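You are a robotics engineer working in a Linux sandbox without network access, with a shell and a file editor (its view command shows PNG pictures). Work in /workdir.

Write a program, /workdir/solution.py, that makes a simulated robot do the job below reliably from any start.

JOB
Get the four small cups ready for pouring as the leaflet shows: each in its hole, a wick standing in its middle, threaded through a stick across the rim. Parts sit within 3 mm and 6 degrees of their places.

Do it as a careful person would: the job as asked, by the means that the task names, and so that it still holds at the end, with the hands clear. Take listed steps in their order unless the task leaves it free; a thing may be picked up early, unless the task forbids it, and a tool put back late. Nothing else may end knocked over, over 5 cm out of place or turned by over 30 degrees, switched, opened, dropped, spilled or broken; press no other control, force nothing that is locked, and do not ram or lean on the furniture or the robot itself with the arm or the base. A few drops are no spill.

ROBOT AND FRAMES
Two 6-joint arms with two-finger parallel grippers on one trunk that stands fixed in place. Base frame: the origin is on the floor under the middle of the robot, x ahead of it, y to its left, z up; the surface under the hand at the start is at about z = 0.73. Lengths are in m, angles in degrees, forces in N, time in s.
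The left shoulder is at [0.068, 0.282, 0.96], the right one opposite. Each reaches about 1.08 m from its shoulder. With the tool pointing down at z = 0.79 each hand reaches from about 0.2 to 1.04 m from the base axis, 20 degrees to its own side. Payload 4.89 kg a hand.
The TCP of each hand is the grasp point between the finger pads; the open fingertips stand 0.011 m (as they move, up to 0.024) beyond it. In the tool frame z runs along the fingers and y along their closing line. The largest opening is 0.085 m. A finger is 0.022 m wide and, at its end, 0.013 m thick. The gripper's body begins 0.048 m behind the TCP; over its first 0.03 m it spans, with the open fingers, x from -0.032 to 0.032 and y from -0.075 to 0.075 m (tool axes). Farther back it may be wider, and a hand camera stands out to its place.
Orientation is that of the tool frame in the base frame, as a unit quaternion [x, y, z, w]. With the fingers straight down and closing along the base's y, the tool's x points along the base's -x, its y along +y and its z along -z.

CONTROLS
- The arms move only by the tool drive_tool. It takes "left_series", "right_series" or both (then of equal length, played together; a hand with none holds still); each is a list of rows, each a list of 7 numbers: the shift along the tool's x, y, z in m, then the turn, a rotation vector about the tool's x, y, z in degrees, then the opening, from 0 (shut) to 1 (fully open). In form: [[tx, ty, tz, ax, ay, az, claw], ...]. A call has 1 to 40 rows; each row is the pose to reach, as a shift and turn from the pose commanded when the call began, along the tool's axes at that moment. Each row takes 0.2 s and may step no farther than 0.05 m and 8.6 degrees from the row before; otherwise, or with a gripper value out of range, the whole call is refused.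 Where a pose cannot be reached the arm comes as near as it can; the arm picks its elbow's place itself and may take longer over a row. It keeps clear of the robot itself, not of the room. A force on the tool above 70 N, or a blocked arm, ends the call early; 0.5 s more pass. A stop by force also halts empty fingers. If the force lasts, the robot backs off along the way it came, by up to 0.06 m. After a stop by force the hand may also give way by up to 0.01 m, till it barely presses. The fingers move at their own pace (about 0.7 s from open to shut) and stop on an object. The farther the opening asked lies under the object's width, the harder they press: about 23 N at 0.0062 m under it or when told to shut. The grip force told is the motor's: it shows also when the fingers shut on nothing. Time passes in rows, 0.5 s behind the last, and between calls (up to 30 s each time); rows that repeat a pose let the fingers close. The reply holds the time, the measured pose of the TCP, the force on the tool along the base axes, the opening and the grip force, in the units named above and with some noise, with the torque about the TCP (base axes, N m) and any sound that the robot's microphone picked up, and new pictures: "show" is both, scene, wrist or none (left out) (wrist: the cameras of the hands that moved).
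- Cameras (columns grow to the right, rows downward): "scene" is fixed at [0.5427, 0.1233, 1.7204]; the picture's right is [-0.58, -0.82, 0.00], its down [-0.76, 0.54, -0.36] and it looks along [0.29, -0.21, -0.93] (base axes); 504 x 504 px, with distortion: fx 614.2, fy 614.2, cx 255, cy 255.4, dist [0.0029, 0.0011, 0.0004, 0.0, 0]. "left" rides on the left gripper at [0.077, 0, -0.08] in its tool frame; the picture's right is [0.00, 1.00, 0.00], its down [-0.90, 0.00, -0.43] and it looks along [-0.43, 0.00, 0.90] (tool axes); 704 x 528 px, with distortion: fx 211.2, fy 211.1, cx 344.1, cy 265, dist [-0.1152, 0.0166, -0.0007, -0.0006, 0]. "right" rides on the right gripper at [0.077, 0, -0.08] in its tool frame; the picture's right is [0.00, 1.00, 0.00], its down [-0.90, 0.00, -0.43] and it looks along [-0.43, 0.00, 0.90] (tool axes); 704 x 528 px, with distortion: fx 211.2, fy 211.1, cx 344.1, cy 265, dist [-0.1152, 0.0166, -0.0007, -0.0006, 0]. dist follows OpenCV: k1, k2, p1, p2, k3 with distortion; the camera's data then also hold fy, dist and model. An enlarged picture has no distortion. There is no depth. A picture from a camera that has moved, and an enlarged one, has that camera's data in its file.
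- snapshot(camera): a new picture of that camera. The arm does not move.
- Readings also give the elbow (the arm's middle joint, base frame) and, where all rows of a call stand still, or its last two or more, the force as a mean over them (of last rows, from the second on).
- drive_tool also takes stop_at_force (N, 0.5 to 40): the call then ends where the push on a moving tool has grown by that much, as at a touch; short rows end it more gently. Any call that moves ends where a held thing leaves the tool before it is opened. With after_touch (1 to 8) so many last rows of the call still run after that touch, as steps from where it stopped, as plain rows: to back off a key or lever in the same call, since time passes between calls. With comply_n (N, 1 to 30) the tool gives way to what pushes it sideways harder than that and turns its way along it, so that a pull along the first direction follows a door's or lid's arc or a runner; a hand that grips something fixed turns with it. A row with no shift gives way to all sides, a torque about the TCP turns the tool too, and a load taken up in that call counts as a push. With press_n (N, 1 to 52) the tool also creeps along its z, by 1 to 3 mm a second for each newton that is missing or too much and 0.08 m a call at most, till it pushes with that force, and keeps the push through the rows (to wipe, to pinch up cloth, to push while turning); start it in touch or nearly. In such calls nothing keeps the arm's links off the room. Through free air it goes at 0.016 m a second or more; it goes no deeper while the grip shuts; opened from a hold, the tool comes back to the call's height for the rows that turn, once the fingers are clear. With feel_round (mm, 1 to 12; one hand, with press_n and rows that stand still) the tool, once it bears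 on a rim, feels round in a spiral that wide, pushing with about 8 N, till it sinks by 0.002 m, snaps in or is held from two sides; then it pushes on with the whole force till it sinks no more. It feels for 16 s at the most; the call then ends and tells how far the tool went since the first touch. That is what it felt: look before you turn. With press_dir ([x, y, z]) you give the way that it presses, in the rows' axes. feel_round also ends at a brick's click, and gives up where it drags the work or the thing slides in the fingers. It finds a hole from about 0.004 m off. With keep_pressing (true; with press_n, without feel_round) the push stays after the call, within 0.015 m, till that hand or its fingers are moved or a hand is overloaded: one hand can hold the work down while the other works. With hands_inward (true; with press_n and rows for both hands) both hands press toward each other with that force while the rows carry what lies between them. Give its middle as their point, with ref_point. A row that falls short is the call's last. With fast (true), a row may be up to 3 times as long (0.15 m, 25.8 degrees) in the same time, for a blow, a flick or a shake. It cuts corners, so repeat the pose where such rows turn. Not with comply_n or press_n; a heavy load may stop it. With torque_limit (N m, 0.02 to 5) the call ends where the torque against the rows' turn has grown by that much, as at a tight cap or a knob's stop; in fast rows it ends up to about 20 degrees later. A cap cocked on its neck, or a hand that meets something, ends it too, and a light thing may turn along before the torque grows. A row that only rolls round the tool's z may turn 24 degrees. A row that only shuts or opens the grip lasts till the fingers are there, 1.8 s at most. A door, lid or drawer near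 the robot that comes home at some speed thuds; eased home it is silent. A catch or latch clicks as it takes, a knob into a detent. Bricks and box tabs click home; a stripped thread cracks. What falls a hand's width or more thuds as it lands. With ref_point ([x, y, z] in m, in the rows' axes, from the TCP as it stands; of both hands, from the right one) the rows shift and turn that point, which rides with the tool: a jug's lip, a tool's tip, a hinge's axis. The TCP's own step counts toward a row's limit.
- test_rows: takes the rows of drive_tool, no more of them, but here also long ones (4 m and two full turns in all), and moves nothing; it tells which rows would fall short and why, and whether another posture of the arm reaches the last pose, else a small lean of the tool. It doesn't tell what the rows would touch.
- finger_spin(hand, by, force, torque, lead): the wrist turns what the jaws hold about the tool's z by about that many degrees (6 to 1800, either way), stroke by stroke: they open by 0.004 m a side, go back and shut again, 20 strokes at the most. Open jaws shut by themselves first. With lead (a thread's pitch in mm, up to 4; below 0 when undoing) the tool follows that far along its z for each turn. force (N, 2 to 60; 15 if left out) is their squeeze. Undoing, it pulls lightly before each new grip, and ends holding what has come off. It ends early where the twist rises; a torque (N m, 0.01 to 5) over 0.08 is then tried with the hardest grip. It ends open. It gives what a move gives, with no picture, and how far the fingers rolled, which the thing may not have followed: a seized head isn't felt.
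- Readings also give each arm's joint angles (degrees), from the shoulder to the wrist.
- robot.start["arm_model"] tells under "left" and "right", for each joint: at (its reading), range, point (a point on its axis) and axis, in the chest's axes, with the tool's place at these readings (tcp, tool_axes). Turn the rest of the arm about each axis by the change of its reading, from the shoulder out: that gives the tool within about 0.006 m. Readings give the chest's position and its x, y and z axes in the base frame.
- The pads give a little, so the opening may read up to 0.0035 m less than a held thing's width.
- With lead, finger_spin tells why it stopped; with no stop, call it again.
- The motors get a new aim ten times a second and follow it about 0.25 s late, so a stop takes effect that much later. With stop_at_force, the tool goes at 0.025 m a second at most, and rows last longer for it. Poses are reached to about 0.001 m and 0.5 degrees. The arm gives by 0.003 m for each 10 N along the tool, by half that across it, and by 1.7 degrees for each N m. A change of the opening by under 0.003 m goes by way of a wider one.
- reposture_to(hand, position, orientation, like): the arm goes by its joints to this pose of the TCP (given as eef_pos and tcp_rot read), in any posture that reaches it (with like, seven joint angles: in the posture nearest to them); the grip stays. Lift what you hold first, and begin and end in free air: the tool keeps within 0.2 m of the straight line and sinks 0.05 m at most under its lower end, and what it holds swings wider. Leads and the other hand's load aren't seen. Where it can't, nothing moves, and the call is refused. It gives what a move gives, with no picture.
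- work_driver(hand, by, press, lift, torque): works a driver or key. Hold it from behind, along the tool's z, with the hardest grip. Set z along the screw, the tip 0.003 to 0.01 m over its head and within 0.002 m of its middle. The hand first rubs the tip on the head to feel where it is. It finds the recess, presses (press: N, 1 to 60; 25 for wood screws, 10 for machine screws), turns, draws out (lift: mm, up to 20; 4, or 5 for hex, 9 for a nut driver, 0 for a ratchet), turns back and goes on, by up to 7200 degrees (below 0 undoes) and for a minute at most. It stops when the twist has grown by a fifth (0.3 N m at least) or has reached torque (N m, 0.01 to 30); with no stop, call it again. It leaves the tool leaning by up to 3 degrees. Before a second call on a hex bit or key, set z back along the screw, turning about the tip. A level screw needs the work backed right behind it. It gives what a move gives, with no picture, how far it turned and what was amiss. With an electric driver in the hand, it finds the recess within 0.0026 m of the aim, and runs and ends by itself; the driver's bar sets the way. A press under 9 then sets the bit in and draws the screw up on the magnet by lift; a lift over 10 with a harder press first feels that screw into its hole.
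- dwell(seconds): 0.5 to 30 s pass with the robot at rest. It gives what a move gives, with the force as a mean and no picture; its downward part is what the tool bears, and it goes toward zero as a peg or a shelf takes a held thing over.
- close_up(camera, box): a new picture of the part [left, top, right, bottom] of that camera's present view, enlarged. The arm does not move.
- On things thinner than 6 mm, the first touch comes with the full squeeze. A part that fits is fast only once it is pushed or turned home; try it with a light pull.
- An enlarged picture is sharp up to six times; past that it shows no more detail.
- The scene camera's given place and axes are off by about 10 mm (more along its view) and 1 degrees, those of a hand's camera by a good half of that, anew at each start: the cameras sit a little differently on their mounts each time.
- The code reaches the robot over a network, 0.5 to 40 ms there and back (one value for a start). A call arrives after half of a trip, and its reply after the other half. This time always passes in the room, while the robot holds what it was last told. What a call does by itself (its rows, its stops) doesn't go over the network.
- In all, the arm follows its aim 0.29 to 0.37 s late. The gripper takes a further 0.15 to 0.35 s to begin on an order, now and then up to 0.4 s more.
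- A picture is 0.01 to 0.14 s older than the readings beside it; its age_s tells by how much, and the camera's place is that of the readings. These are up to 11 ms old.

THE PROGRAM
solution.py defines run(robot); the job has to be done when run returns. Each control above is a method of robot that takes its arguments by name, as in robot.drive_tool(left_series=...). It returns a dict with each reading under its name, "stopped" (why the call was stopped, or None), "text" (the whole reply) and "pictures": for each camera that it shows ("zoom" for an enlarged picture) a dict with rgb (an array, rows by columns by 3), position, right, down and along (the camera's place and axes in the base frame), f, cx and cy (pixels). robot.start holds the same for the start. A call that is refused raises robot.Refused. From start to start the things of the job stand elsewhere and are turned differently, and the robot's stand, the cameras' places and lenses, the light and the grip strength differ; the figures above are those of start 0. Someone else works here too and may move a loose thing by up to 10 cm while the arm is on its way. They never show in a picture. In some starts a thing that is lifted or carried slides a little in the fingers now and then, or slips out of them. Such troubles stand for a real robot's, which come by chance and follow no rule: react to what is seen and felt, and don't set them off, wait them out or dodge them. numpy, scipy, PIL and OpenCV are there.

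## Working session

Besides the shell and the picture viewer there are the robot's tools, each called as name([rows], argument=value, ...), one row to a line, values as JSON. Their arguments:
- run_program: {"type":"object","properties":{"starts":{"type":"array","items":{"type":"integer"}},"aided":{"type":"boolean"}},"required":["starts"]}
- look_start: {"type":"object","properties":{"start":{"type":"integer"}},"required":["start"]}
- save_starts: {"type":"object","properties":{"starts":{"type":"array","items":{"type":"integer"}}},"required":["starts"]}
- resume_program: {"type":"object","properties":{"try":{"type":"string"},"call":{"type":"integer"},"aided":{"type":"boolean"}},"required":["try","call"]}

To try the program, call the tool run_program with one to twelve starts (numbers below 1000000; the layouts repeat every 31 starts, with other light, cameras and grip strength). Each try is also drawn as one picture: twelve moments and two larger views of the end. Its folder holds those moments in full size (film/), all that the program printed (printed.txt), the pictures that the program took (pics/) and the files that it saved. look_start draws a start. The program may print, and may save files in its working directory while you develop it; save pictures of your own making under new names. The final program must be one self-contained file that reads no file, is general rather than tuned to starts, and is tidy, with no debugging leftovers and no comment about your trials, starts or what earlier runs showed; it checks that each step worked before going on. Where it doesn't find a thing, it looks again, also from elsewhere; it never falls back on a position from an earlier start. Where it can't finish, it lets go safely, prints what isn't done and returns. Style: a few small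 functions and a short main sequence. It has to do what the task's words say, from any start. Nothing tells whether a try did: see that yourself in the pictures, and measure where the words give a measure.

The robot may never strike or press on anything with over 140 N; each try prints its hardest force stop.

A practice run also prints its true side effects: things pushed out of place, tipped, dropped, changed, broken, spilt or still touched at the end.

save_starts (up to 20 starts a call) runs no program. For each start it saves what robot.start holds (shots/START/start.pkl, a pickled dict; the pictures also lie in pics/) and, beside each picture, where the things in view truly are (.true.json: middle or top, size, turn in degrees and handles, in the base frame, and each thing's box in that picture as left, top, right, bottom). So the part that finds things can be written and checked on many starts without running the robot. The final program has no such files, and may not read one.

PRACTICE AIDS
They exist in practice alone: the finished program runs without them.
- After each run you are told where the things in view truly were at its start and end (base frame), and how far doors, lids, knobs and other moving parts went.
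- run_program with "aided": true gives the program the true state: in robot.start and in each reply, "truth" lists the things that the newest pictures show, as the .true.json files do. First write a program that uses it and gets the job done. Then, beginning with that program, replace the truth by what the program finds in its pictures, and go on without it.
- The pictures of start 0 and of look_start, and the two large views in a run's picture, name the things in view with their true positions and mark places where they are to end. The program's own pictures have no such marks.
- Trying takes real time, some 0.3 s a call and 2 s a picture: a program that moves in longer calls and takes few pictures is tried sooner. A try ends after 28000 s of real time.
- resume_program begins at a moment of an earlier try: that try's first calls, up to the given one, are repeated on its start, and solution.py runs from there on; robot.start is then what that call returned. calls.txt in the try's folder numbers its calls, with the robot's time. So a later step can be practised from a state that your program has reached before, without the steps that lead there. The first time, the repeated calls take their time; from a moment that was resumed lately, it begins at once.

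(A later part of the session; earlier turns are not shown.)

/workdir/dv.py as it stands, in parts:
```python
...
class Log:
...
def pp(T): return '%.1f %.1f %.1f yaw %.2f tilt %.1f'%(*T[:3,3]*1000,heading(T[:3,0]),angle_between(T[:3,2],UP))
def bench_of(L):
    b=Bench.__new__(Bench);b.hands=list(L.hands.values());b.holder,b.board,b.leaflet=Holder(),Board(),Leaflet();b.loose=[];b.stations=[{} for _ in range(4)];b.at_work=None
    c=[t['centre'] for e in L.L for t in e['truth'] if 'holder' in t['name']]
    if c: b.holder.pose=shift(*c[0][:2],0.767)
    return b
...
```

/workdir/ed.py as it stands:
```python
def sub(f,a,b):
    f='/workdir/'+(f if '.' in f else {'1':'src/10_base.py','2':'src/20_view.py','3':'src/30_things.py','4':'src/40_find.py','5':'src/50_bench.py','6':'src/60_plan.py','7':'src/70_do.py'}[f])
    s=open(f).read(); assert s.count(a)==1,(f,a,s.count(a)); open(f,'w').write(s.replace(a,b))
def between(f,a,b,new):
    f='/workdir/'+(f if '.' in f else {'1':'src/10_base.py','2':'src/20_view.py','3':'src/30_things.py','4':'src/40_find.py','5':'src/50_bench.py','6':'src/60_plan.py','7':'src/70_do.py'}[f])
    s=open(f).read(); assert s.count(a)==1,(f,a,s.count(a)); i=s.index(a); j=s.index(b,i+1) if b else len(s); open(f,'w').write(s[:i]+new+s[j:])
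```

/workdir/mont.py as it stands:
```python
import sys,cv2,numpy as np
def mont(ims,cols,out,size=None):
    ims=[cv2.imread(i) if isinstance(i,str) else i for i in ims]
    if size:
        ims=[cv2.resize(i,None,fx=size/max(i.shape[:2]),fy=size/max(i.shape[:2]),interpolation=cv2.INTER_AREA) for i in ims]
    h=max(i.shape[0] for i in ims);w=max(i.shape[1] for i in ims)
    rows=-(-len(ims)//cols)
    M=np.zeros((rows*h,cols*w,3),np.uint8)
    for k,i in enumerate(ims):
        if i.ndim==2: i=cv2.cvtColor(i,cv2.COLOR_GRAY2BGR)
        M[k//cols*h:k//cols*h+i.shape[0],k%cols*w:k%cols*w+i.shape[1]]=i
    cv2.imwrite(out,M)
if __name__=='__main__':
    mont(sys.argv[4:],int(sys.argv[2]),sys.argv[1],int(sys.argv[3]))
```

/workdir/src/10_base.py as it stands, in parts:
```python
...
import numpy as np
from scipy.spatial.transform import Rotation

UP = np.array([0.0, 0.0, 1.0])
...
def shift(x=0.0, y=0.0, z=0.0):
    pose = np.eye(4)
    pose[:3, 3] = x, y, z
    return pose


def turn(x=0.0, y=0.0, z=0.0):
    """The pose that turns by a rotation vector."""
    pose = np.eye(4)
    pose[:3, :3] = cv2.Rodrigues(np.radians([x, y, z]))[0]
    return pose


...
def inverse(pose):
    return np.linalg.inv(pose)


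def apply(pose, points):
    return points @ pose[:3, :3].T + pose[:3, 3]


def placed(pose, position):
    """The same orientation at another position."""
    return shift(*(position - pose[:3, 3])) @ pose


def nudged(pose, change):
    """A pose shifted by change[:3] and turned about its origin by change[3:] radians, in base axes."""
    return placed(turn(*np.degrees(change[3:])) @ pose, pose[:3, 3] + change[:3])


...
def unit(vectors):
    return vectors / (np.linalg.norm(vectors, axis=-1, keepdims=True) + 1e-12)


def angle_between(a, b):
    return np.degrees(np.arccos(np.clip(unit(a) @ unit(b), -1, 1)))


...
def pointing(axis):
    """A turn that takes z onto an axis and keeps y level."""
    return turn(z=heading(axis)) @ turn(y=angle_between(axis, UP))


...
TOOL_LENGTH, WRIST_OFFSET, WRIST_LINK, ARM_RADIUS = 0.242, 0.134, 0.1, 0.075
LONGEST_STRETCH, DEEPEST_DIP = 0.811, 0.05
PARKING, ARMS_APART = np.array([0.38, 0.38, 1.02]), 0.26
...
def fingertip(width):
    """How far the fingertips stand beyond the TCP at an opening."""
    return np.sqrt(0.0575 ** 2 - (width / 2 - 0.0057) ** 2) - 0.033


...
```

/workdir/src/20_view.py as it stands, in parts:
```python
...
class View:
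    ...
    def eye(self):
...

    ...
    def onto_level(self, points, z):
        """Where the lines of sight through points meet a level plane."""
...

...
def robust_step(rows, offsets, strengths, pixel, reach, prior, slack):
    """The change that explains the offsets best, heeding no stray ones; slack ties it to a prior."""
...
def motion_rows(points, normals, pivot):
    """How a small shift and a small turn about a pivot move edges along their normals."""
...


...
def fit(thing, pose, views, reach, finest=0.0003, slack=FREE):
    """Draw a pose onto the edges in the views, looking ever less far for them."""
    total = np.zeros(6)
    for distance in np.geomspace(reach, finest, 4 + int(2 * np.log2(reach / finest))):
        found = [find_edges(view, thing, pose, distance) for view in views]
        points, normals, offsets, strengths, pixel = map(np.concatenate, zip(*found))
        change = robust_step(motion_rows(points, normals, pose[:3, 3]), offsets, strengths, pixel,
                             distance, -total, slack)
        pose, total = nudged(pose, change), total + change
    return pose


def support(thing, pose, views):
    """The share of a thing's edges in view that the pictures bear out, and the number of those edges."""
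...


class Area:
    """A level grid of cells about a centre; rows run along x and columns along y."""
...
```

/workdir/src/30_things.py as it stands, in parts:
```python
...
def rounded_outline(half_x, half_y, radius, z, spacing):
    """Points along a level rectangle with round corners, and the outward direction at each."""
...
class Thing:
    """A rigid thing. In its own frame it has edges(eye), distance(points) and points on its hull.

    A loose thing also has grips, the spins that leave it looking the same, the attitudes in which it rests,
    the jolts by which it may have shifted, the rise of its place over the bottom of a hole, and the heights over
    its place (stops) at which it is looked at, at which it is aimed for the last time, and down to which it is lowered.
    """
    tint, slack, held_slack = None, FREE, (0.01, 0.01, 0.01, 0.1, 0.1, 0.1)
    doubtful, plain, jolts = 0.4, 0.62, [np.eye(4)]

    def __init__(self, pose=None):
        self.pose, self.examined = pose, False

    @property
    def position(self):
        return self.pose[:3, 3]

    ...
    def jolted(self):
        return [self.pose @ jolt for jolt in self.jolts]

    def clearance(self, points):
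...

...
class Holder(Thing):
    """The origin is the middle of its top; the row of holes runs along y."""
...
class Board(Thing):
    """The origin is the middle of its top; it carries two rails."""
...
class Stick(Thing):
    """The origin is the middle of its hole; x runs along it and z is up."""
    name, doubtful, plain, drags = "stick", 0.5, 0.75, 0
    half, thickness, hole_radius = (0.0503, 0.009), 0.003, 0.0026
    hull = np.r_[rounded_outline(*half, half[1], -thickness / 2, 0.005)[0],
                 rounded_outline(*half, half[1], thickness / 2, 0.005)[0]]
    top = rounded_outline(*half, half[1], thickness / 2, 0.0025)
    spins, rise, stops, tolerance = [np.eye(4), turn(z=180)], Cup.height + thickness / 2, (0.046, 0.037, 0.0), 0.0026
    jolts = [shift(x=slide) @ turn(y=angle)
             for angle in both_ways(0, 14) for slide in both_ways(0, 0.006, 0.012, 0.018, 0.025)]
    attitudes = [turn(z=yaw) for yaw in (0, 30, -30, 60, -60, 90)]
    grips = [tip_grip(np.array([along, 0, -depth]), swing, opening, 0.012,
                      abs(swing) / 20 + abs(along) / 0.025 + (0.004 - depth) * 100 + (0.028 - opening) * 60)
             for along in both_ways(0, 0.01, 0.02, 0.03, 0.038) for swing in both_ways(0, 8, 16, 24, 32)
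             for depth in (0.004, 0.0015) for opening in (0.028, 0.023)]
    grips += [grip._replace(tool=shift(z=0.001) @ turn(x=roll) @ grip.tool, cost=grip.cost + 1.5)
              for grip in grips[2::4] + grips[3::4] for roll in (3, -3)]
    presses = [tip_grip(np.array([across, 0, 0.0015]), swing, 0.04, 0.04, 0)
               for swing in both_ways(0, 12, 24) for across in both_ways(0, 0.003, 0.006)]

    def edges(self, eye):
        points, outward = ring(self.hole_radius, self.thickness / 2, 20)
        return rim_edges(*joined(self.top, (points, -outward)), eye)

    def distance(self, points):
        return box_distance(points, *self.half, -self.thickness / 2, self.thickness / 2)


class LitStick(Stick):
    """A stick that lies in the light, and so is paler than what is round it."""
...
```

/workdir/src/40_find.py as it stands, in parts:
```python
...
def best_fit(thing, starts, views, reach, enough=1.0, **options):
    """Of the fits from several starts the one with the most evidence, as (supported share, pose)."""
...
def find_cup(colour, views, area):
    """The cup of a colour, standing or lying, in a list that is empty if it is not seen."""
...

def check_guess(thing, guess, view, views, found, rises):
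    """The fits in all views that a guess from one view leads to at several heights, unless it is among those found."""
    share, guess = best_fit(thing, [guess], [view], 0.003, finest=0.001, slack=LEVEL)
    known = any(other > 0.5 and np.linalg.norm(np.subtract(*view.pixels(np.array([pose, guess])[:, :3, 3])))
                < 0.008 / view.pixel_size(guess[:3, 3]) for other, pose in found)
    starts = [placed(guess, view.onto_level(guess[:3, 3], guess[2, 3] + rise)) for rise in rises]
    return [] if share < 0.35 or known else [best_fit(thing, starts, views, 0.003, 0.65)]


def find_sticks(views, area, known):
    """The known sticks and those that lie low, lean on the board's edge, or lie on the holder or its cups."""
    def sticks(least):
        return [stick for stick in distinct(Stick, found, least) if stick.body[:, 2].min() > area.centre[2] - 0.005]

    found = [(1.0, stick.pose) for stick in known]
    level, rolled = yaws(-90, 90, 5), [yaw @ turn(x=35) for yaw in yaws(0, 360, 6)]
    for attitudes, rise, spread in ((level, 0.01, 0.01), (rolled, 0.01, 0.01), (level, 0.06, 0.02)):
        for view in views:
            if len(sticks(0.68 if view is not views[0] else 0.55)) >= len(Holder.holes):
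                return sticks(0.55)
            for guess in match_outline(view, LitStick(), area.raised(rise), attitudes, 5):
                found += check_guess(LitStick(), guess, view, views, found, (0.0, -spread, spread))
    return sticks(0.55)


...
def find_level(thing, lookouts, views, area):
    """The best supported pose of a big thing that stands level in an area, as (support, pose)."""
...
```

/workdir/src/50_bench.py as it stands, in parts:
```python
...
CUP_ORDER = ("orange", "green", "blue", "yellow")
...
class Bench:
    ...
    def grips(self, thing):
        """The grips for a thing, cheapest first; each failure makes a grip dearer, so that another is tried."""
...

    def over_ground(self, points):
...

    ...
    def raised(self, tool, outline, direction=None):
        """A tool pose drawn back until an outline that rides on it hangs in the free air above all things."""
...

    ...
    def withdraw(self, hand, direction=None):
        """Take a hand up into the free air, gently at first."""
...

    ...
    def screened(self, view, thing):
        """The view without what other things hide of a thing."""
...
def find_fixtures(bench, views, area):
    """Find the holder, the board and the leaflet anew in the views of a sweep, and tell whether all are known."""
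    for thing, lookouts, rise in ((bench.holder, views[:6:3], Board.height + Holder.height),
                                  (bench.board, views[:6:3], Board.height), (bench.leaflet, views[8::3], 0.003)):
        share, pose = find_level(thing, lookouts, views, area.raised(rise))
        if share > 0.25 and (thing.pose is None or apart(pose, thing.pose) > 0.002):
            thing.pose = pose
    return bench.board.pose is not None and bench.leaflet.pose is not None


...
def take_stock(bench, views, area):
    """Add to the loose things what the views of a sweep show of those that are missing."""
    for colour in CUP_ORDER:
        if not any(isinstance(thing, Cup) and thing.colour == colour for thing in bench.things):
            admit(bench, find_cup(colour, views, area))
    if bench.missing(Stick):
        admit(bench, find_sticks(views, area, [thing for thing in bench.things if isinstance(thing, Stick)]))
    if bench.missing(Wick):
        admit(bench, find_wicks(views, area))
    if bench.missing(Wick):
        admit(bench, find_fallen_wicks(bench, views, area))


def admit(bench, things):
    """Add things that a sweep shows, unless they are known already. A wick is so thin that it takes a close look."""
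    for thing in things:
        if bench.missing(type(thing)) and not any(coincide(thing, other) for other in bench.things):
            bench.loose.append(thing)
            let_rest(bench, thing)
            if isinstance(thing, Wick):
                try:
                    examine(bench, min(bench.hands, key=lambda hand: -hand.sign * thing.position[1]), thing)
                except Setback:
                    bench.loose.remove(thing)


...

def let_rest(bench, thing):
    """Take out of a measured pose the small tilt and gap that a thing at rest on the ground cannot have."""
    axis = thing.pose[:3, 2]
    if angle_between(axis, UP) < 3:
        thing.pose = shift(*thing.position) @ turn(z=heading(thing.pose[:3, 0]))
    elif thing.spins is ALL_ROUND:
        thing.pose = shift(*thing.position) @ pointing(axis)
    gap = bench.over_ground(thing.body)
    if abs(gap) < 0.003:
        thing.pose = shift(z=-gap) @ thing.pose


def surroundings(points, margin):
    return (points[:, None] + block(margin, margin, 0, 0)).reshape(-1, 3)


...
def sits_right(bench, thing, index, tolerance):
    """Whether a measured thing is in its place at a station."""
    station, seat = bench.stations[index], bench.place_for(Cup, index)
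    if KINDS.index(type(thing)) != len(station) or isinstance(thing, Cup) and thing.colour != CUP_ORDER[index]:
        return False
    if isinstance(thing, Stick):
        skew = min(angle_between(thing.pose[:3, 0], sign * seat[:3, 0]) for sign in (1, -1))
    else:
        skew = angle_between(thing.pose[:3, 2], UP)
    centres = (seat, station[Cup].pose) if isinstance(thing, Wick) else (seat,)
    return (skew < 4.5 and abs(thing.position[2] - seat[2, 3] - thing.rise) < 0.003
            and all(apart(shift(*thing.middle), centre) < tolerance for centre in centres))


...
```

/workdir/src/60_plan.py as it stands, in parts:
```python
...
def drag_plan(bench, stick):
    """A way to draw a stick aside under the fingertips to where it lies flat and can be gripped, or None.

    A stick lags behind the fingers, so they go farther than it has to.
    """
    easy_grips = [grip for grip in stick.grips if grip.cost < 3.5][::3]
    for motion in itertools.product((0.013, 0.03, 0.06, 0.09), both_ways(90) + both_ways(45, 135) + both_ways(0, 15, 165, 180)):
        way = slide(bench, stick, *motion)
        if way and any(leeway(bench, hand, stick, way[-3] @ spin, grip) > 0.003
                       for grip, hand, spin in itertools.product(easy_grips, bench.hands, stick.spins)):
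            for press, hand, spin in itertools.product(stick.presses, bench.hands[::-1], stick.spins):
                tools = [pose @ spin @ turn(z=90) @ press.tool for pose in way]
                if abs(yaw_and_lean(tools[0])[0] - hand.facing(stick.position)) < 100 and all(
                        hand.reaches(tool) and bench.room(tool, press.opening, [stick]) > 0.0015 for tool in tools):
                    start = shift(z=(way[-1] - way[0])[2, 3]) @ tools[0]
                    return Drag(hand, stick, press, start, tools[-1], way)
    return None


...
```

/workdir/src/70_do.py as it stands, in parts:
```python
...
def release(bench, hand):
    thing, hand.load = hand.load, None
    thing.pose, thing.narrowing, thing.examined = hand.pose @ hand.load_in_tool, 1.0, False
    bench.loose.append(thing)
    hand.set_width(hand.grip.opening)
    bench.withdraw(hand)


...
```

View /workdir/v/a.png

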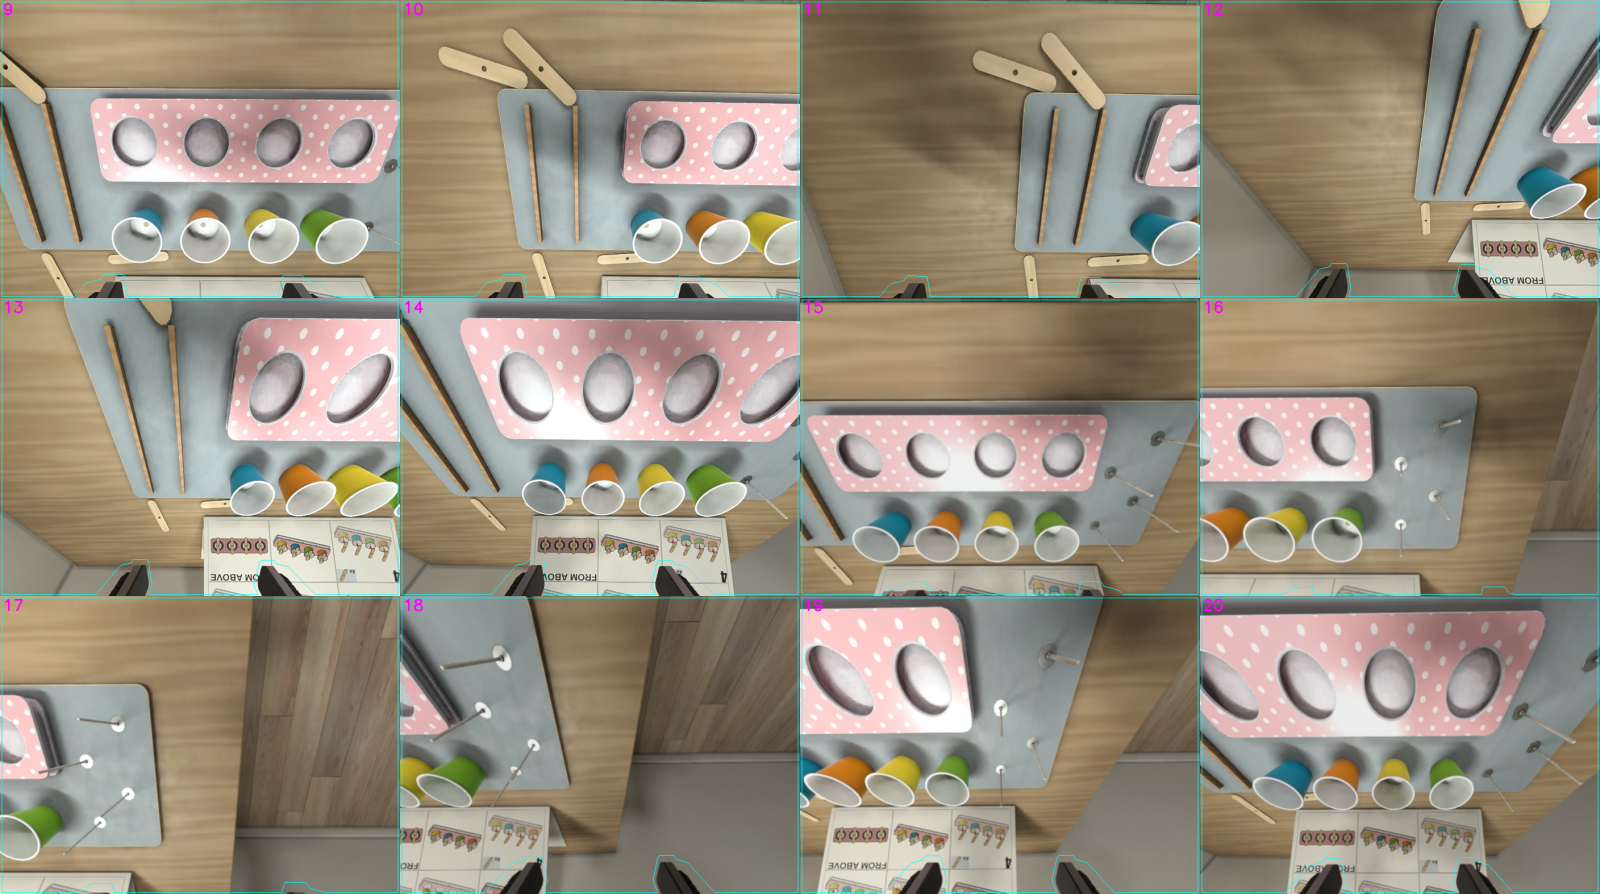

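```bash
cd /workdir && sed -n '178,184p;215,221p;252,258p;289,294p;305,311p;343,347p;379,390p' runs/025_start80/printed.txt | cut -c1-200; echo; sed -n '116,140p;192,222p' runs/025_start92/printed.txt | cut -c1-200
```

```text
  => wick 1 True [-0.8 -1.7] old
  => stick 1 True [-0.6 -0.7] new
    see  stick [118, 119] True 0.89 (710.4 -324.4 741.3 y-1.0 t10.9) err [ 0.4  0.6 -0.7] true y-1.0 t10
  plan 1s c3.9 right stick -> 2 grip [-45.6   0.   23.7] open 28 yaw/lean -2 14 -> 0 8 call 384
    see  stick [120] True 0.90 (709.5 -324.0 742.7 y-1.1 t10.9) err [-0.5  1.   0.7] true y-1.0 t10
      stop: stopped in row 3 (right hand): the held thing left the tool; the commanded pose is now the [ 664.5 -319.3  767.2] [0.3, 0.6, 0.5]
Looking again: the fingers missed the stick.
    see  stick [141, 142] True 0.95 (710.6 -371.5 739.3 y-42.7 t0.9) err [ 0.6  0.5 -0.7] true y-43.0 t0
  plan 0s c1.9 right stick -> 2 grip [-0.   0.  22.4] open 28 yaw/lean -43 0 -> 0 0 call 441
    see  stick [143] True 0.93 (710.5 -371.2 740.6 y-42.8 t0.0) err [0.5 0.8 0.6] true y-43.0 t0
    picked w17.7 f34.1 vs plan [-0.2 -0.   0.2]
    see held stick [144] True 0.80 (710.0 -369.4 857.2 y-42.5 t0.6) err [ 1.   0.6 -0.8] true y-43.0 t0 in-hand change [-0.2  0.5  1.1] [ 0.5 -0.1 -0.3] w17.7
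      stop: stopped in row 8 (right hand): the held thing left the tool; the commanded pose is now the [ 757.4 -200.6  888.1] [1.1, 0.1, -0.1]
Looking again: the right hand was stopped: stopped in row 8 (right hand): the held thing left the tool; the commanded pose is now the measured one.
    see  stick [165, 166] True 0.87 (713.5 -316.7 740.5 y11.3 t4.5) err [-0.5  0.3  0.5] true y11.0 t0
  plan 0s c3.1 right stick -> 2 grip [-38.    0.   22.4] open 28 yaw/lean 11 5 -> 0 0 call 502
    see  stick [167] True 0.81 (711.9 -316.7 741.8 y11.5 t4.5) err [-2.1  0.3  1.8] true y11.0 t0
      stop: stopped in row 3 (right hand): the held thing left the tool; the commanded pose is now the [ 675.7 -322.4  765.7] [0.8, 0.9, 0.8]
    picked w11.7 f0.1 vs plan [-0.4 -0.2  1.1]
    see held stick [168] False 0.35 (711.2 -307.2 860.9 y11.3 t4.5) err [ -2.8  11.8 120.9] true y13.0 t0 in-hand change [0.1 0.  0.2] [ 0.  -0.1 -0. ] w11.7
Looking again: the stick is not in the fingers as it was.
    see  stick [189, 190] True 0.88 (714.3 -318.5 739.4 y13.0 t1.7) err [ 0.3  0.5 -0.6] true y13.0 t0
  plan 0s c3.0 right stick -> 2 grip [-37.6   0.   23.7] open 28 yaw/lean 13 8 -> 0 8 call 561
    see  stick [191] True 0.91 (713.6 -318.3 740.6 y13.1 t0.0) err [-0.4  0.7  0.6] true y13.0 t0
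    picked w18.2 f33.6 vs plan [-0.   0.2  0.1]
    see held stick [192] True 0.85 (713.5 -319.6 861.9 y13.1 t0.7) err [-1.5  0.4  0.9] true y13.0 t0 in-hand change [ 1.3  0.6 -0.6] [-0.5  0.5 -0. ] w18.2
    see  wick [193, 194] True 0.82 (737.3 -94.9 752.5 y-30.2 t0.0) err [0.3 1.1 0.5] true y-11.0 t0
  DRAG right (745.0 -243.1 740.6 y0.1 t0.0) -> (775.0 -243.0 740.6 y0.1 t0.0) (np.float64(90.12807235552714), array([ 0.,  0., -0.])) call 592
    see  stick [200] True 0.88 (745.0 -243.7 740.6 y0.2 t0.0) err [ 0.  -0.7  0.6] true y0.0 t0
    see  stick [201, 202] True 0.82 (760.5 -244.4 740.2 y0.2 t2.9) err [0.5 0.6 0.2] true y0.0 t0
  plan 2s c4.5 right stick -> 3 grip [38.  -1.2 23.4] open 28 yaw/lean 0 3 -> 0 3 call 602
    see  stick [203] True 0.86 (760.1 -244.2 740.6 y0.0 t0.0) err [0.1 0.8 0.6] true y0.0 t0
      stop: stopped in row 3 (right hand): the held thing left the tool; the commanded pose is now the [ 798.7 -245.6  765.9] [-0.3, -0.1, 0.1]
Looking again: the fingers missed the stick.
    see  stick [224, 225] True 0.86 (760.7 -241.0 739.9 y2.9 t2.5) err [ 0.7 -0.  -0.1] true y2.0 t0
  plan 2s c4.7 right stick -> 3 grip [38.  -1.2 23.7] open 23 yaw/lean 3 3 -> 0 3 call 659
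    see  stick [226] True 0.87 (759.9 -241.2 740.6 y2.7 t0.0) err [-0.1 -0.2  0.6] true y2.0 t0
      stop: stopped in row 2 (right hand): the held thing left the tool; the commanded pose is now the [ 798.5 -239.7  765.7] [-0.2, 0.1, 0.4]
Looking again: the fingers missed the stick.
    see  stick [247, 248] True 0.86 (760.3 -236.0 739.8 y3.2 t2.2) err [ 0.3 -0.  -0.2] true y3.0 t0
  DRAG right (760.3 -236.0 740.6 y3.2 t0.0) -> (773.3 -235.3 740.6 y3.2 t0.0) (np.float64(93.23286273591572), array([ 0.,  0., -0.])) call 717
    see  stick [249] True 0.91 (760.0 -236.8 740.6 y3.1 t0.0) err [ 0.  -0.8  0.6] true y3.0 t0
    see  stick [250, 251] True 0.83 (767.1 -235.4 740.5 y3.3 t3.1) err [0.1 0.6 0.5] true y3.0 t0
  DRAG right (767.1 -235.4 741.6 y3.3 t3.1) -> (767.9 -248.4 740.6 y3.3 t0.0) (np.float64(93.31868913283742), array([ 0.,  0., -0.])) call 727
    see  stick [252] True 0.84 (767.5 -236.8 741.6 y3.7 t3.1) err [ 0.5 -0.8  1.6] true y3.0 t0
    see  stick [253, 254] True 0.85 (768.4 -242.7 740.1 y2.8 t2.4) err [0.4 0.3 0.1] true y2.0 t0
  plan 1s c3.4 right stick -> 3 grip [45.6  0.  23.7] open 28 yaw/lean 3 8 -> 0 8 call 737
    see  stick [255] True 0.84 (767.9 -242.9 740.6 y2.8 t0.0) err [-0.1  0.1  0.6] true y2.0 t0
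    picked w17.9 f33.8 vs plan [ 0.3 -0.2  0.1]
    see held stick [256] True 0.89 (767.0 -244.0 858.2 y2.7 t0.5) err [-0.  -0.  -0.8] true y3.0 t0 in-hand change [0.2 0.2 0.8] [ 0.2 -0.5  0.1] w17.9
    see  wick [257, 258] True 0.83 (737.4 -179.1 751.6 y-44.7 t0.1) err [ 0.4  0.9 -0.4] true y-27.0 t0

    see  stick [77, 78] True 0.96 (706.9 -250.1 734.2 y68.8 t11.4) err [ 0.9 -0.1 -1.8] true y-111.0 t11
  plan 0s c1.8 left stick -> 0 grip [-0.   0.  22.4] open 28 yaw/lean -112 11 -> -0 0 call 262
    see  stick [79] True 0.88 (707.0 -248.8 736.8 y68.6 t11.4) err [1.  1.2 0.8] true y-111.0 t11
    picked w18.0 f29.5 vs plan [-0.6  0.  -0.7]
    see held stick [80] True 0.82 (685.1 -241.6 862.2 y-111.5 t10.0) err [ 0.1 -0.6 -1.8] true y-112.0 t11 in-hand change [-0.5  0.1  2.6] [ 1.2 -0.9  0.2] w18.0
    see  wick [81, 82] True 0.81 (786.6 169.9 751.1 y-15.2 t0.1) err [-0.4  0.9 -0.9] true y3.0 t0
    see held stick [83] True 0.87 (786.7 170.4 857.9 y-0.1 t0.8) err [-0.3  0.4 -1.1] true y0.0 t1 in-hand change [ 0.6  0.1 -1. ] [0.3 0.7 0. ] w18.0
      stop: stopped in row 15 (left hand): the held thing left the tool; the commanded pose is now the [786.  168.4 852.8] [0.2, 0.0, 0.4]
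    see held stick [84] True 0.50 (766.1 171.5 850.0 y0.4 t16.9) err [-19.9   1.5  39. ] true y3.0 t0 in-hand change [21.4  0.9  7.2] [-0.4 16.9 -0. ] w12.3
Looking again: the stick is not in the fingers as it was.
    see  holder [85, 86] True 0.67 (787.2 45.0 767.4 y-0.1 t0.0) err [ 0.2 -0.   0.4] true y-90.0 t0
    see  orange cup [85, 86] True 0.59/0.60 (787.1 169.1 747.4 y-14.8 t0.0) err [0.1 0.1 0.4] true y14.0 t0
    see  wick [85, 86] True 0.48/0.50 (786.9 169.7 752.4 y-15.2 t0.0) err [-0.1  0.7  0.4] true y3.0 t0
  => orange cup 0 True [-0.3 -0.4] old
  => wick 0 True [-0.5  0.2] old
    see  holder [87, 88] True 0.57 (787.3 45.6 767.4 y-0.0 t0.0) err [0.3 0.6 0.4] true y-90.0 t0
    see  green cup [87, 88] True 0.67 (786.0 86.4 747.5 y-29.8 t0.0) err [0.  0.4 0.5] true y42.0 t0
    see  wick [87, 88] True 0.75 (786.4 87.9 752.5 y-29.7 t0.0) err [ 0.4 -0.1  0.5] true y-12.0 t0
  => green cup 1 True [-1.2 -0.7] old
  => wick 1 True [-0.9  0.7] old
    see  holder [89, 90] True 0.70 (787.0 45.3 767.4 y-0.0 t0.0) err [0.  0.3 0.4] true y-90.0 t0
    see  blue cup [89, 90] True 0.72 (786.7 4.3 747.5 y30.2 t0.0) err [-0.3  0.3  0.5] true y95.0 t0
    see  wick [89, 90] True 0.72 (786.8 4.8 752.5 y-30.0 t0.0) err [-0.2 -0.2  0.5] true y-12.0 t0
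  => blue cup 2 True [-0.3  0.5] old
  => wick 2 True [-0.2  1. ] old
  DRAG right (792.3 -156.5 740.9 y-15.2 t0.0) -> (732.3 -156.3 740.9 y-15.2 t0.0) (np.float64(74.81427441096321), array([ 0., -0.,  0.])) call 401
    see  stick [127] True 0.84 (791.3 -156.6 740.9 y-15.2 t0.0) err [-0.7  0.4  0.9] true y164.0 t0
    see  stick [128, 129] True 0.90 (763.6 -159.1 739.8 y-14.8 t1.7) err [ 0.6  0.9 -0.2] true y165.0 t0
  plan 1s c4.3 left stick -> 3 grip [-34.1   0.   24.8] open 23 yaw/lean -15 16 -> 0 16 call 412
    see  stick [130] True 0.88 (762.1 -159.0 740.9 y-15.1 t0.0) err [-0.9  1.   0.9] true y165.0 t0
    picked w18.1 f30.1 vs plan [ 0.4  0.1 -0.3]
    see held stick [131] True 0.90 (764.9 -160.9 858.0 y-15.1 t0.5) err [ 1.9 -0.9 -2. ] true y165.0 t0 in-hand change [-2.3  0.   2.8] [ 0.3 -0.4  0.3] w18.1
    see  wick [132, 133] True 0.79 (786.7 -78.5 752.5 y-30.1 t0.2) err [-0.2  0.4  0.5] true y-12.0 t0
    see held stick [134] True 0.82 (783.2 -77.6 858.5 y0.3 t0.4) err [-0.8  0.4 -0.5] true y-180.0 t1 in-hand change [ 2.8  0.3 -2.7] [-0.5  0.4  0.1] w18.1
    see held stick [135] True 0.84 (785.4 -77.9 858.7 y0.4 t0.4) err [-2.6  0.1  0.7] true y-180.0 t0 in-hand change [ 1.   0.1 -1. ] [-0.1  0.1 -0. ] w18.1
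    see held stick [136] True 0.84 (786.4 -78.9 860.4 y0.1 t1.1) err [-2.6  1.1  0.4] true y180.0 t1 in-hand change [ 0.   0.1 -1. ] [-0.2 -1.1 -0.2] w18.1
    see held stick [137] True 0.87 (787.3 -79.4 859.6 y0.0 t1.6) err [-2.7  0.6  0.6] true y180.0 t1 in-hand change [-0.2  0.  -0.5] [-1.1 -0.9  0.3] w18.1
Looking again: the stick does not go into its place.
    see  holder [138, 139] True 0.71 (786.7 44.8 767.4 y-0.1 t0.0) err [-0.3 -0.2  0.4] true y-90.0 t0
    see  stick [138, 139] True 0.74/0.79 (785.5 170.4 810.9 y3.6 t0.0) err [-0.5  0.4 -0.1] true y3.0 t0
    see  orange cup [138, 139] True 0.74 (786.8 169.3 747.4 y-14.8 t0.0) err [-0.2  0.3  0.4] true y14.0 t0
    see  wick [138, 139] True 0.72 (786.6 169.6 752.4 y-15.2 t0.0) err [-0.4  0.6  0.4] true y3.0 t0
  => orange cup 0 True [-0.1 -0. ] old
  => wick 0 True [-0.3  0.3] old
  => stick 0 True [-1.4  1.1] old
    see  holder [140, 141] True 0.64 (786.7 44.6 767.4 y0.0 t0.0) err [-0.3 -0.4  0.4] true y-90.0 t0
    see  stick [140, 141] True 0.76 (785.1 87.1 811.0 y0.5 t0.0) err [-0.9  0.1 -0. ] true y-179.0 t0
    see  green cup [140, 141] True 0.76 (786.1 86.3 747.5 y-29.8 t0.0) err [0.1 0.3 0.5] true y42.0 t0
    see  wick [140, 141] True 0.72 (786.2 87.8 752.5 y-29.7 t0.0) err [ 0.2 -0.2  0.5] true y-12.0 t0
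  => green cup 1 True [-0.6  0.2] old
  => wick 1 True [-0.5  1.7] old
  => stick 1 True [-1.6  1. ] old
    see  holder [142, 143] True 0.53 (787.3 45.6 767.4 y-0.0 t0.0) err [0.3 0.6 0.4] true y-90.0 t0
    see  stick [142, 143] True 0.68/0.76 (787.2 4.1 809.7 y0.2 t1.2) err [-0.8  0.1 -1.3] true y-180.0 t0
    see  blue cup [142, 143] True 0.62/0.76 (786.4 4.1 746.4 y30.2 t0.3) err [-0.4  0.1 -0.6] true y95.0 t0
    see  wick [142, 143] True 0.69 (787.0 4.7 752.5 y-30.0 t0.0) err [ 0.  -0.3  0.5] true y-12.0 t0
```

```bash
cd /workdir && python3 - <<'E'
from ed import *
sub('3','''    grips += [grip._replace(tool=shift(z=0.001) @ turn(x=roll) @ grip.tool, cost=grip.cost + 1.5)
              for grip in grips[2::4] + grips[3::4] for roll in (3, -3)]
''','')
sub('6','easy_grips = [grip for grip in stick.grips if grip.cost < 3.5][::3]','easy_grips = [grip for grip in stick.grips if grip.cost < 3][::3]')
sub('1','0.811, 0.05','0.812, 0.05')
# anchor
sub('2','''    """Draw a pose onto the edges in the views, looking ever less far for them."""
    total = np.zeros(6)
''','''    """Draw a pose onto the edges in the views, looking ever less far for them; slack counts at the thing's anchor."""
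    total, anchor = np.zeros(6), thing.anchor
''')
sub('2','''        change = robust_step(motion_rows(points, normals, pose[:3, 3]), offsets, strengths, pixel,
                             distance, -total, slack)
        pose, total = nudged(pose, change), total + change
''','''        change = robust_step(motion_rows(points, normals, (pose @ anchor)[:3, 3]), offsets, strengths, pixel,
                             distance, -total, slack)
        pose, total = nudged(pose @ anchor, change) @ inverse(anchor), total + change
''')
sub('3','doubtful, plain, jolts = 0.4, 0.62, [np.eye(4)]','doubtful, plain, anchor, jolts = 0.4, 0.62, np.eye(4), [np.eye(4)]')
sub('3','return [self.pose @ jolt for jolt in self.jolts]','return [self.pose @ self.anchor @ jolt @ inverse(self.anchor) for jolt in self.jolts]')
sub('3','''    name, doubtful, plain, drags = "stick", 0.5, 0.75, 0
''','''    name, doubtful, plain, held_slack, drags = "stick", 0.5, 0.75, (0.01, 0.01, 0.0002, 0.1, 0.1, 0.1), 0
''')
sub('7','''    bench.loose.remove(thing)
    bench.withdraw(hand, UP if''','''    if isinstance(thing, Stick):
        thing.anchor = shift(x=apply(grip.tool, fingertip(hand.width) * UP)[0])
    bench.loose.remove(thing)
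    bench.withdraw(hand, UP if''')
sub('7','''    thing.pose, thing.narrowing, thing.examined = hand.pose @ hand.load_in_tool, 1.0, False
''','''    thing.pose, thing.examined = hand.pose @ hand.load_in_tool, False
    thing.narrowing, thing.anchor = 1.0, np.eye(4)
''')
# resting
sub('1','from scipy.spatial','from scipy.optimize import linprog\nfrom scipy.spatial')
between('5','def let_rest','def surroundings','''def bedded(bench, stick):
    """The pose in which a stick would rest on the table, the board and its rails."""
    underside = apply(stick.pose, Stick.underside)
    heights = bench.table + sum(rise * (bench.board.clearance(underside * [1, 1, 0] + level * UP) < 0) for rise, level in (
        (Board.height, bench.board.position[2] - 0.001), (Board.rail_size[-1], bench.board.position[2] + 0.001)))
    terms = np.insert(underside[:, :2] - underside[:, :2].mean(axis=0), 2, 1, axis=1)
    *slopes, height = linprog(UP, -terms, -heights, bounds=(None, None)).x
    normal = unit(UP - [*slopes, 0])
    level = nudged(stick.pose, np.r_[0, 0, 0, np.cross(stick.pose[:3, 2], normal)])
    return placed(level, np.r_[stick.position[:2], height + normal[2] * Stick.thickness / 2])


def let_rest(bench, thing):
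    """Take out of a measured pose the small tilt and gap that a thing at rest on the ground cannot have."""
    axis = thing.pose[:3, 2]
    if isinstance(thing, Stick):
        rest = bedded(bench, thing)
        if angle_between(axis, rest[:3, 2]) < 7 and abs(rest[2, 3] - thing.position[2]) < 0.003:
            thing.pose = rest
        return
    thing.pose = shift(*thing.position) @ (np.eye(4) if angle_between(axis, UP) < 3 else pointing(axis))
    gap = bench.over_ground(thing.body)
    if abs(gap) < 0.003:
        thing.pose = shift(z=-gap) @ thing.pose


''')
sub('3','''    spins, rise, stops, tolerance = [np.eye(4), turn(z=180)]''','''    underside = np.concatenate([rounded_outline(half_x, half_y, half_y, -0.0015, 0.0007)[0]
                                for half_x, half_y in (half, (0.0463, 0.005))])
    spins, rise, stops, tolerance = [np.eye(4), turn(z=180)]''')
# leaflet only behind the holder
sub('5','''    for thing, lookouts, rise in ((bench.holder, views[:6:3], Board.height + Holder.height),
                                  (bench.board, views[:6:3], Board.height), (bench.leaflet, views[8::3], 0.003)):
        share, pose = find_level(thing, lookouts, views, area.raised(rise))
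''','''    behind = Area(area.centre + [0.18, 0, 0], (0.14, area.half[1]), area.step)
    for thing, lookouts, where in ((bench.holder, views[:6:3], area.raised(Board.height + Holder.height)),
                                   (bench.board, views[:6:3], area.raised(Board.height)),
                                   (bench.leaflet, views[8::3], behind.raised(0.003))):
        share, pose = find_level(thing, lookouts, views, where)
''')
# screened stick finder
sub('4','''def check_guess(thing, guess, view, views, found, rises):''','''def check_guess(bench, thing, guess, view, views, found, rises):''')
sub('4','''    starts = [placed(guess, view.onto_level(guess[:3, 3], guess[2, 3] + rise)) for rise in rises]
    return [] if share < 0.35 or known else [best_fit(thing, starts, views, 0.003, 0.65)]
''','''    if share < 0.35 or known:
        return []
    thing.pose = guess
    starts = [placed(guess, view.onto_level(guess[:3, 3], guess[2, 3] + rise)) for rise in rises]
    return [best_fit(thing, starts, [bench.screened(other, thing) for other in views], 0.003, 0.65)]
''')
sub('4','def find_sticks(views, area, known):','def find_sticks(bench, views, area):')
sub('4','found = [(1.0, stick.pose) for stick in known]','found = [(1.0, thing.pose) for thing in bench.things if isinstance(thing, Stick)]')
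sub('4','check_guess(LitStick(), guess','check_guess(bench, LitStick(), guess')
sub('5','find_sticks(views, area, [thing for thing in bench.things if isinstance(thing, Stick)])','find_sticks(bench, views, area)')
E
cat > t27.py <<'E'
from dv import *
import re
# re-run the surveys of a try: python3 t27.py run [which]
def truth_err(t,T):
    key={Cup:'paper cup',Wick:'wick',Stick:'stick'}[type(t)];c=apply(t.pose,{Cup:0.031,Wick:0.045}.get(type(t),0)*UP)
    u=min([u for u in T if key in u['name']],key=lambda u:np.linalg.norm(c-u['centre']))
    return '%s true y%s t%s'%((c-u['centre'])*1000,u['yaw'],u['tilt'])
def stock(run,k,only=(Cup,Stick)):
    L=Log(run);b=bench_of(L);V=L[k:k+12];V=V[:3]+V[6:9]+V[3:6]+V[9:]
    area=Area(np.r_[b.holder.position[:2]+[0.09,-0.09],b.table],(0.24,0.5),0.001);t0=time.time()
    find_fixtures(b,V,area);print(run,k,'%.0fs'%(time.time()-t0),'leaflet',pp(b.leaflet.pose))
    T=[t for v in V for t in v.e['truth']]
    for c in CUP_ORDER: b.loose+=find_cup(c,V,area)
    t0=time.time();S=find_sticks(b,V,area);print('  %.0fs'%(time.time()-t0),len(b.loose),'cups')
    for s in S:
        sh=support(LitStick(),s.pose,[b.screened(v,s) for v in V])[0];a=pp(s.pose);let_rest(b,s);print('   %.2f'%sh,a,'=>',pp(s.pose),truth_err(s,T))
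    return b,V,area
if __name__=='__main__':
    for a in sys.argv[1:]:
        run,*ks=a.split(':')
        for k in ks: stock(run,int(k))
E
(python3 t27.py 025_start73:9:29:45:69 > o1.txt 2>&1 & python3 t27.py 025_start82:9 025_start92:9 025_start80:9 021_start38:9 > o2.txt 2>&1; wait); cat o1.txt o2.txt
```

```text
025_start73 9 16s leaflet 994.4 -81.2 733.0 yaw 0.11 tilt 0.0
  6s 4 cups
   0.87 958.7 -250.2 731.0 yaw -85.54 tilt 1.8 => 958.7 -250.2 731.5 yaw -85.54 tilt 0.0 [ 0.66 -0.2  -0.5 ] true y-85.0 t0
   0.87 710.6 -437.2 730.8 yaw 75.73 tilt 3.2 => 710.6 -437.2 731.5 yaw 75.71 tilt 0.0 [-0.44 -0.17 -0.5 ] true y-104.0 t0
   0.86 999.1 -391.7 731.5 yaw 10.75 tilt 0.9 => 999.1 -391.7 731.5 yaw 10.74 tilt 0.0 [ 0.1  -0.73 -0.5 ] true y-169.0 t0
   0.86 711.2 -371.0 736.5 yaw 49.16 tilt 10.7 => 711.2 -371.0 737.4 yaw 49.08 tilt 9.4 [ 0.24 -0.01  0.38] true y49.0 t9
025_start73 29 17s leaflet 992.4 -82.3 733.0 yaw -0.16 tilt 0.0
  22s 4 cups
   0.89 957.3 -251.0 732.3 yaw -83.58 tilt 1.9 => 957.3 -251.0 731.5 yaw -83.57 tilt 0.0 [-0.73 -1.02 -0.5 ] true y-85.0 t0
   0.87 999.3 -392.0 731.3 yaw 10.73 tilt 1.1 => 999.3 -392.0 731.5 yaw 10.73 tilt 0.0 [ 0.28 -1.05 -0.5 ] true y-169.0 t0
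   0.86 711.4 -370.9 736.8 yaw 49.08 tilt 10.1 => 711.4 -370.9 737.4 yaw 49.09 tilt 9.4 [0.37 0.12 0.41] true y49.0 t9
   0.85 710.4 -437.4 730.4 yaw 76.05 tilt 2.7 => 710.4 -437.4 731.5 yaw 76.07 tilt 0.0 [-0.56 -0.39 -0.5 ] true y-104.0 t0
025_start73 45 17s leaflet 995.0 -81.4 733.0 yaw 0.08 tilt 0.0
  12s 4 cups
   0.87 999.0 -392.1 731.3 yaw 10.61 tilt 1.0 => 999.0 -392.1 731.5 yaw 10.61 tilt 0.0 [-0.03 -1.08 -0.5 ] true y-169.0 t0
   0.87 958.1 -250.5 731.5 yaw -84.59 tilt 2.0 => 958.1 -250.5 731.5 yaw -84.58 tilt 0.0 [ 0.07 -0.46 -0.5 ] true y-85.0 t0
   0.86 710.1 -437.5 729.7 yaw 76.01 tilt 2.1 => 710.1 -437.5 731.5 yaw 76.02 tilt 0.0 [-0.9  -0.46 -0.5 ] true y-104.0 t0
   0.83 711.0 -371.0 736.6 yaw 49.15 tilt 11.1 => 711.0 -371.0 737.4 yaw 48.98 tilt 9.4 [-0.01  0.04  0.39] true y49.0 t9
025_start73 69 17s leaflet 993.7 -82.1 733.0 yaw 0.19 tilt 0.0
  18s 4 cups
   0.89 999.0 -391.9 731.5 yaw 10.49 tilt 1.1 => 999.0 -391.9 731.5 yaw 10.49 tilt 0.0 [-0.04 -0.95 -0.5 ] true y-169.0 t0
   0.88 957.6 -250.6 732.1 yaw -82.71 tilt 1.8 => 957.6 -250.6 731.5 yaw -82.70 tilt 0.0 [-0.36 -0.6  -0.5 ] true y-85.0 t0
   0.84 711.4 -370.9 736.7 yaw 49.10 tilt 10.3 => 711.4 -370.9 737.4 yaw 49.11 tilt 9.4 [0.4  0.11 0.41] true y49.0 t9
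   0.84 710.5 -437.3 730.5 yaw 76.02 tilt 2.7 => 710.5 -437.3 731.5 yaw 76.04 tilt 0.0 [-0.51 -0.3  -0.5 ] true y-104.0 t0
025_start82 9 16s leaflet 1021.1 -60.0 733.0 yaw -1.78 tilt 0.0
  3s 4 cups
   0.85 776.8 -470.4 731.5 yaw 54.50 tilt 2.5 => 776.8 -470.4 731.5 yaw 54.51 tilt 0.0 [-0.23 -0.36 -0.5 ] true y54.0 t0
   0.82 917.6 -422.2 740.6 yaw 60.17 tilt 0.5 => 917.6 -422.2 740.5 yaw 60.17 tilt 0.0 [-0.41 -0.24  0.5 ] true y61.0 t0
   0.81 827.8 -356.2 740.4 yaw 2.57 tilt 0.4 => 827.8 -356.2 740.5 yaw 2.57 tilt 0.0 [-0.21 -0.17  0.5 ] true y-177.0 t0
   0.80 970.0 -369.2 736.3 yaw -25.84 tilt 7.2 => 970.0 -369.2 736.9 yaw -25.82 tilt 6.8 [ 0.04 -0.25 -0.07] true y154.0 t7
025_start92 9 16s leaflet 984.1 154.3 733.0 yaw -5.80 tilt 0.0
  3s 4 cups
   0.87 707.1 -249.7 737.4 yaw 68.67 tilt 11.2 => 707.1 -249.7 736.0 yaw 68.61 tilt 10.6 [0.11 0.3  0.05] true y-111.0 t11
   0.82 968.7 -234.6 737.0 yaw 41.25 tilt 6.7 => 968.7 -234.6 736.7 yaw 41.21 tilt 7.4 [-0.29  0.37 -0.27] true y-139.0 t8
   0.81 791.9 -157.0 740.9 yaw -15.36 tilt 0.8 => 791.9 -157.0 740.5 yaw -15.36 tilt 0.0 [-0.15 -0.03  0.5 ] true y164.0 t0
   0.78 822.7 -289.6 738.3 yaw -57.46 tilt 8.5 => 822.7 -289.6 738.2 yaw -57.51 tilt 8.9 [-0.25  0.38  0.23] true y122.0 t9
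025_start80 9 16s leaflet 983.0 -81.1 733.0 yaw 0.04 tilt 0.0
  6s 4 cups
   0.89 709.1 -370.2 739.4 yaw -45.14 tilt 1.3 => 709.1 -370.2 740.5 yaw -45.13 tilt 0.0 [ 0.07 -0.23  0.5 ] true y-45.0 t0
   0.86 847.2 -426.0 731.8 yaw 4.75 tilt 1.0 => 847.2 -426.0 731.5 yaw 4.75 tilt 0.0 [ 0.19  0.04 -0.5 ] true y5.0 t0
   0.85 887.9 -270.7 740.6 yaw -21.82 tilt 0.9 => 887.9 -270.7 740.5 yaw -21.81 tilt 0.0 [-0.13  0.32  0.5 ] true y-22.0 t0
   0.79 710.0 -325.0 741.8 yaw -1.19 tilt 10.0 => 710.0 -325.0 741.8 yaw -1.19 tilt 10.0 [ 0.01  0.   -0.25] true y-1.0 t10
021_start38 9 17s leaflet 974.7 -20.5 733.0 yaw -0.02 tilt 0.0
  4s 4 cups
   0.86 678.6 -307.6 740.3 yaw -4.66 tilt 10.9 => 678.6 -307.6 740.3 yaw -4.65 tilt 10.1 [-0.38  0.36  0.29] true y175.0 t10
   0.81 917.3 -280.1 730.3 yaw 74.42 tilt 0.7 => 917.3 -280.1 731.5 yaw 74.42 tilt 0.0 [ 0.3  -1.07 -0.5 ] true y-106.0 t0
   0.80 895.3 -245.5 738.1 yaw 47.54 tilt 10.9 => 895.3 -245.5 738.1 yaw 47.54 tilt 10.9 [ 0.31 -0.52 -0.88] true y48.0 t12
   0.78 692.6 -257.6 741.1 yaw -17.13 tilt 0.4 => 692.6 -257.6 740.5 yaw -17.13 tilt 0.0 [-0.37  0.38  0.5 ] true y-17.0 t0
```

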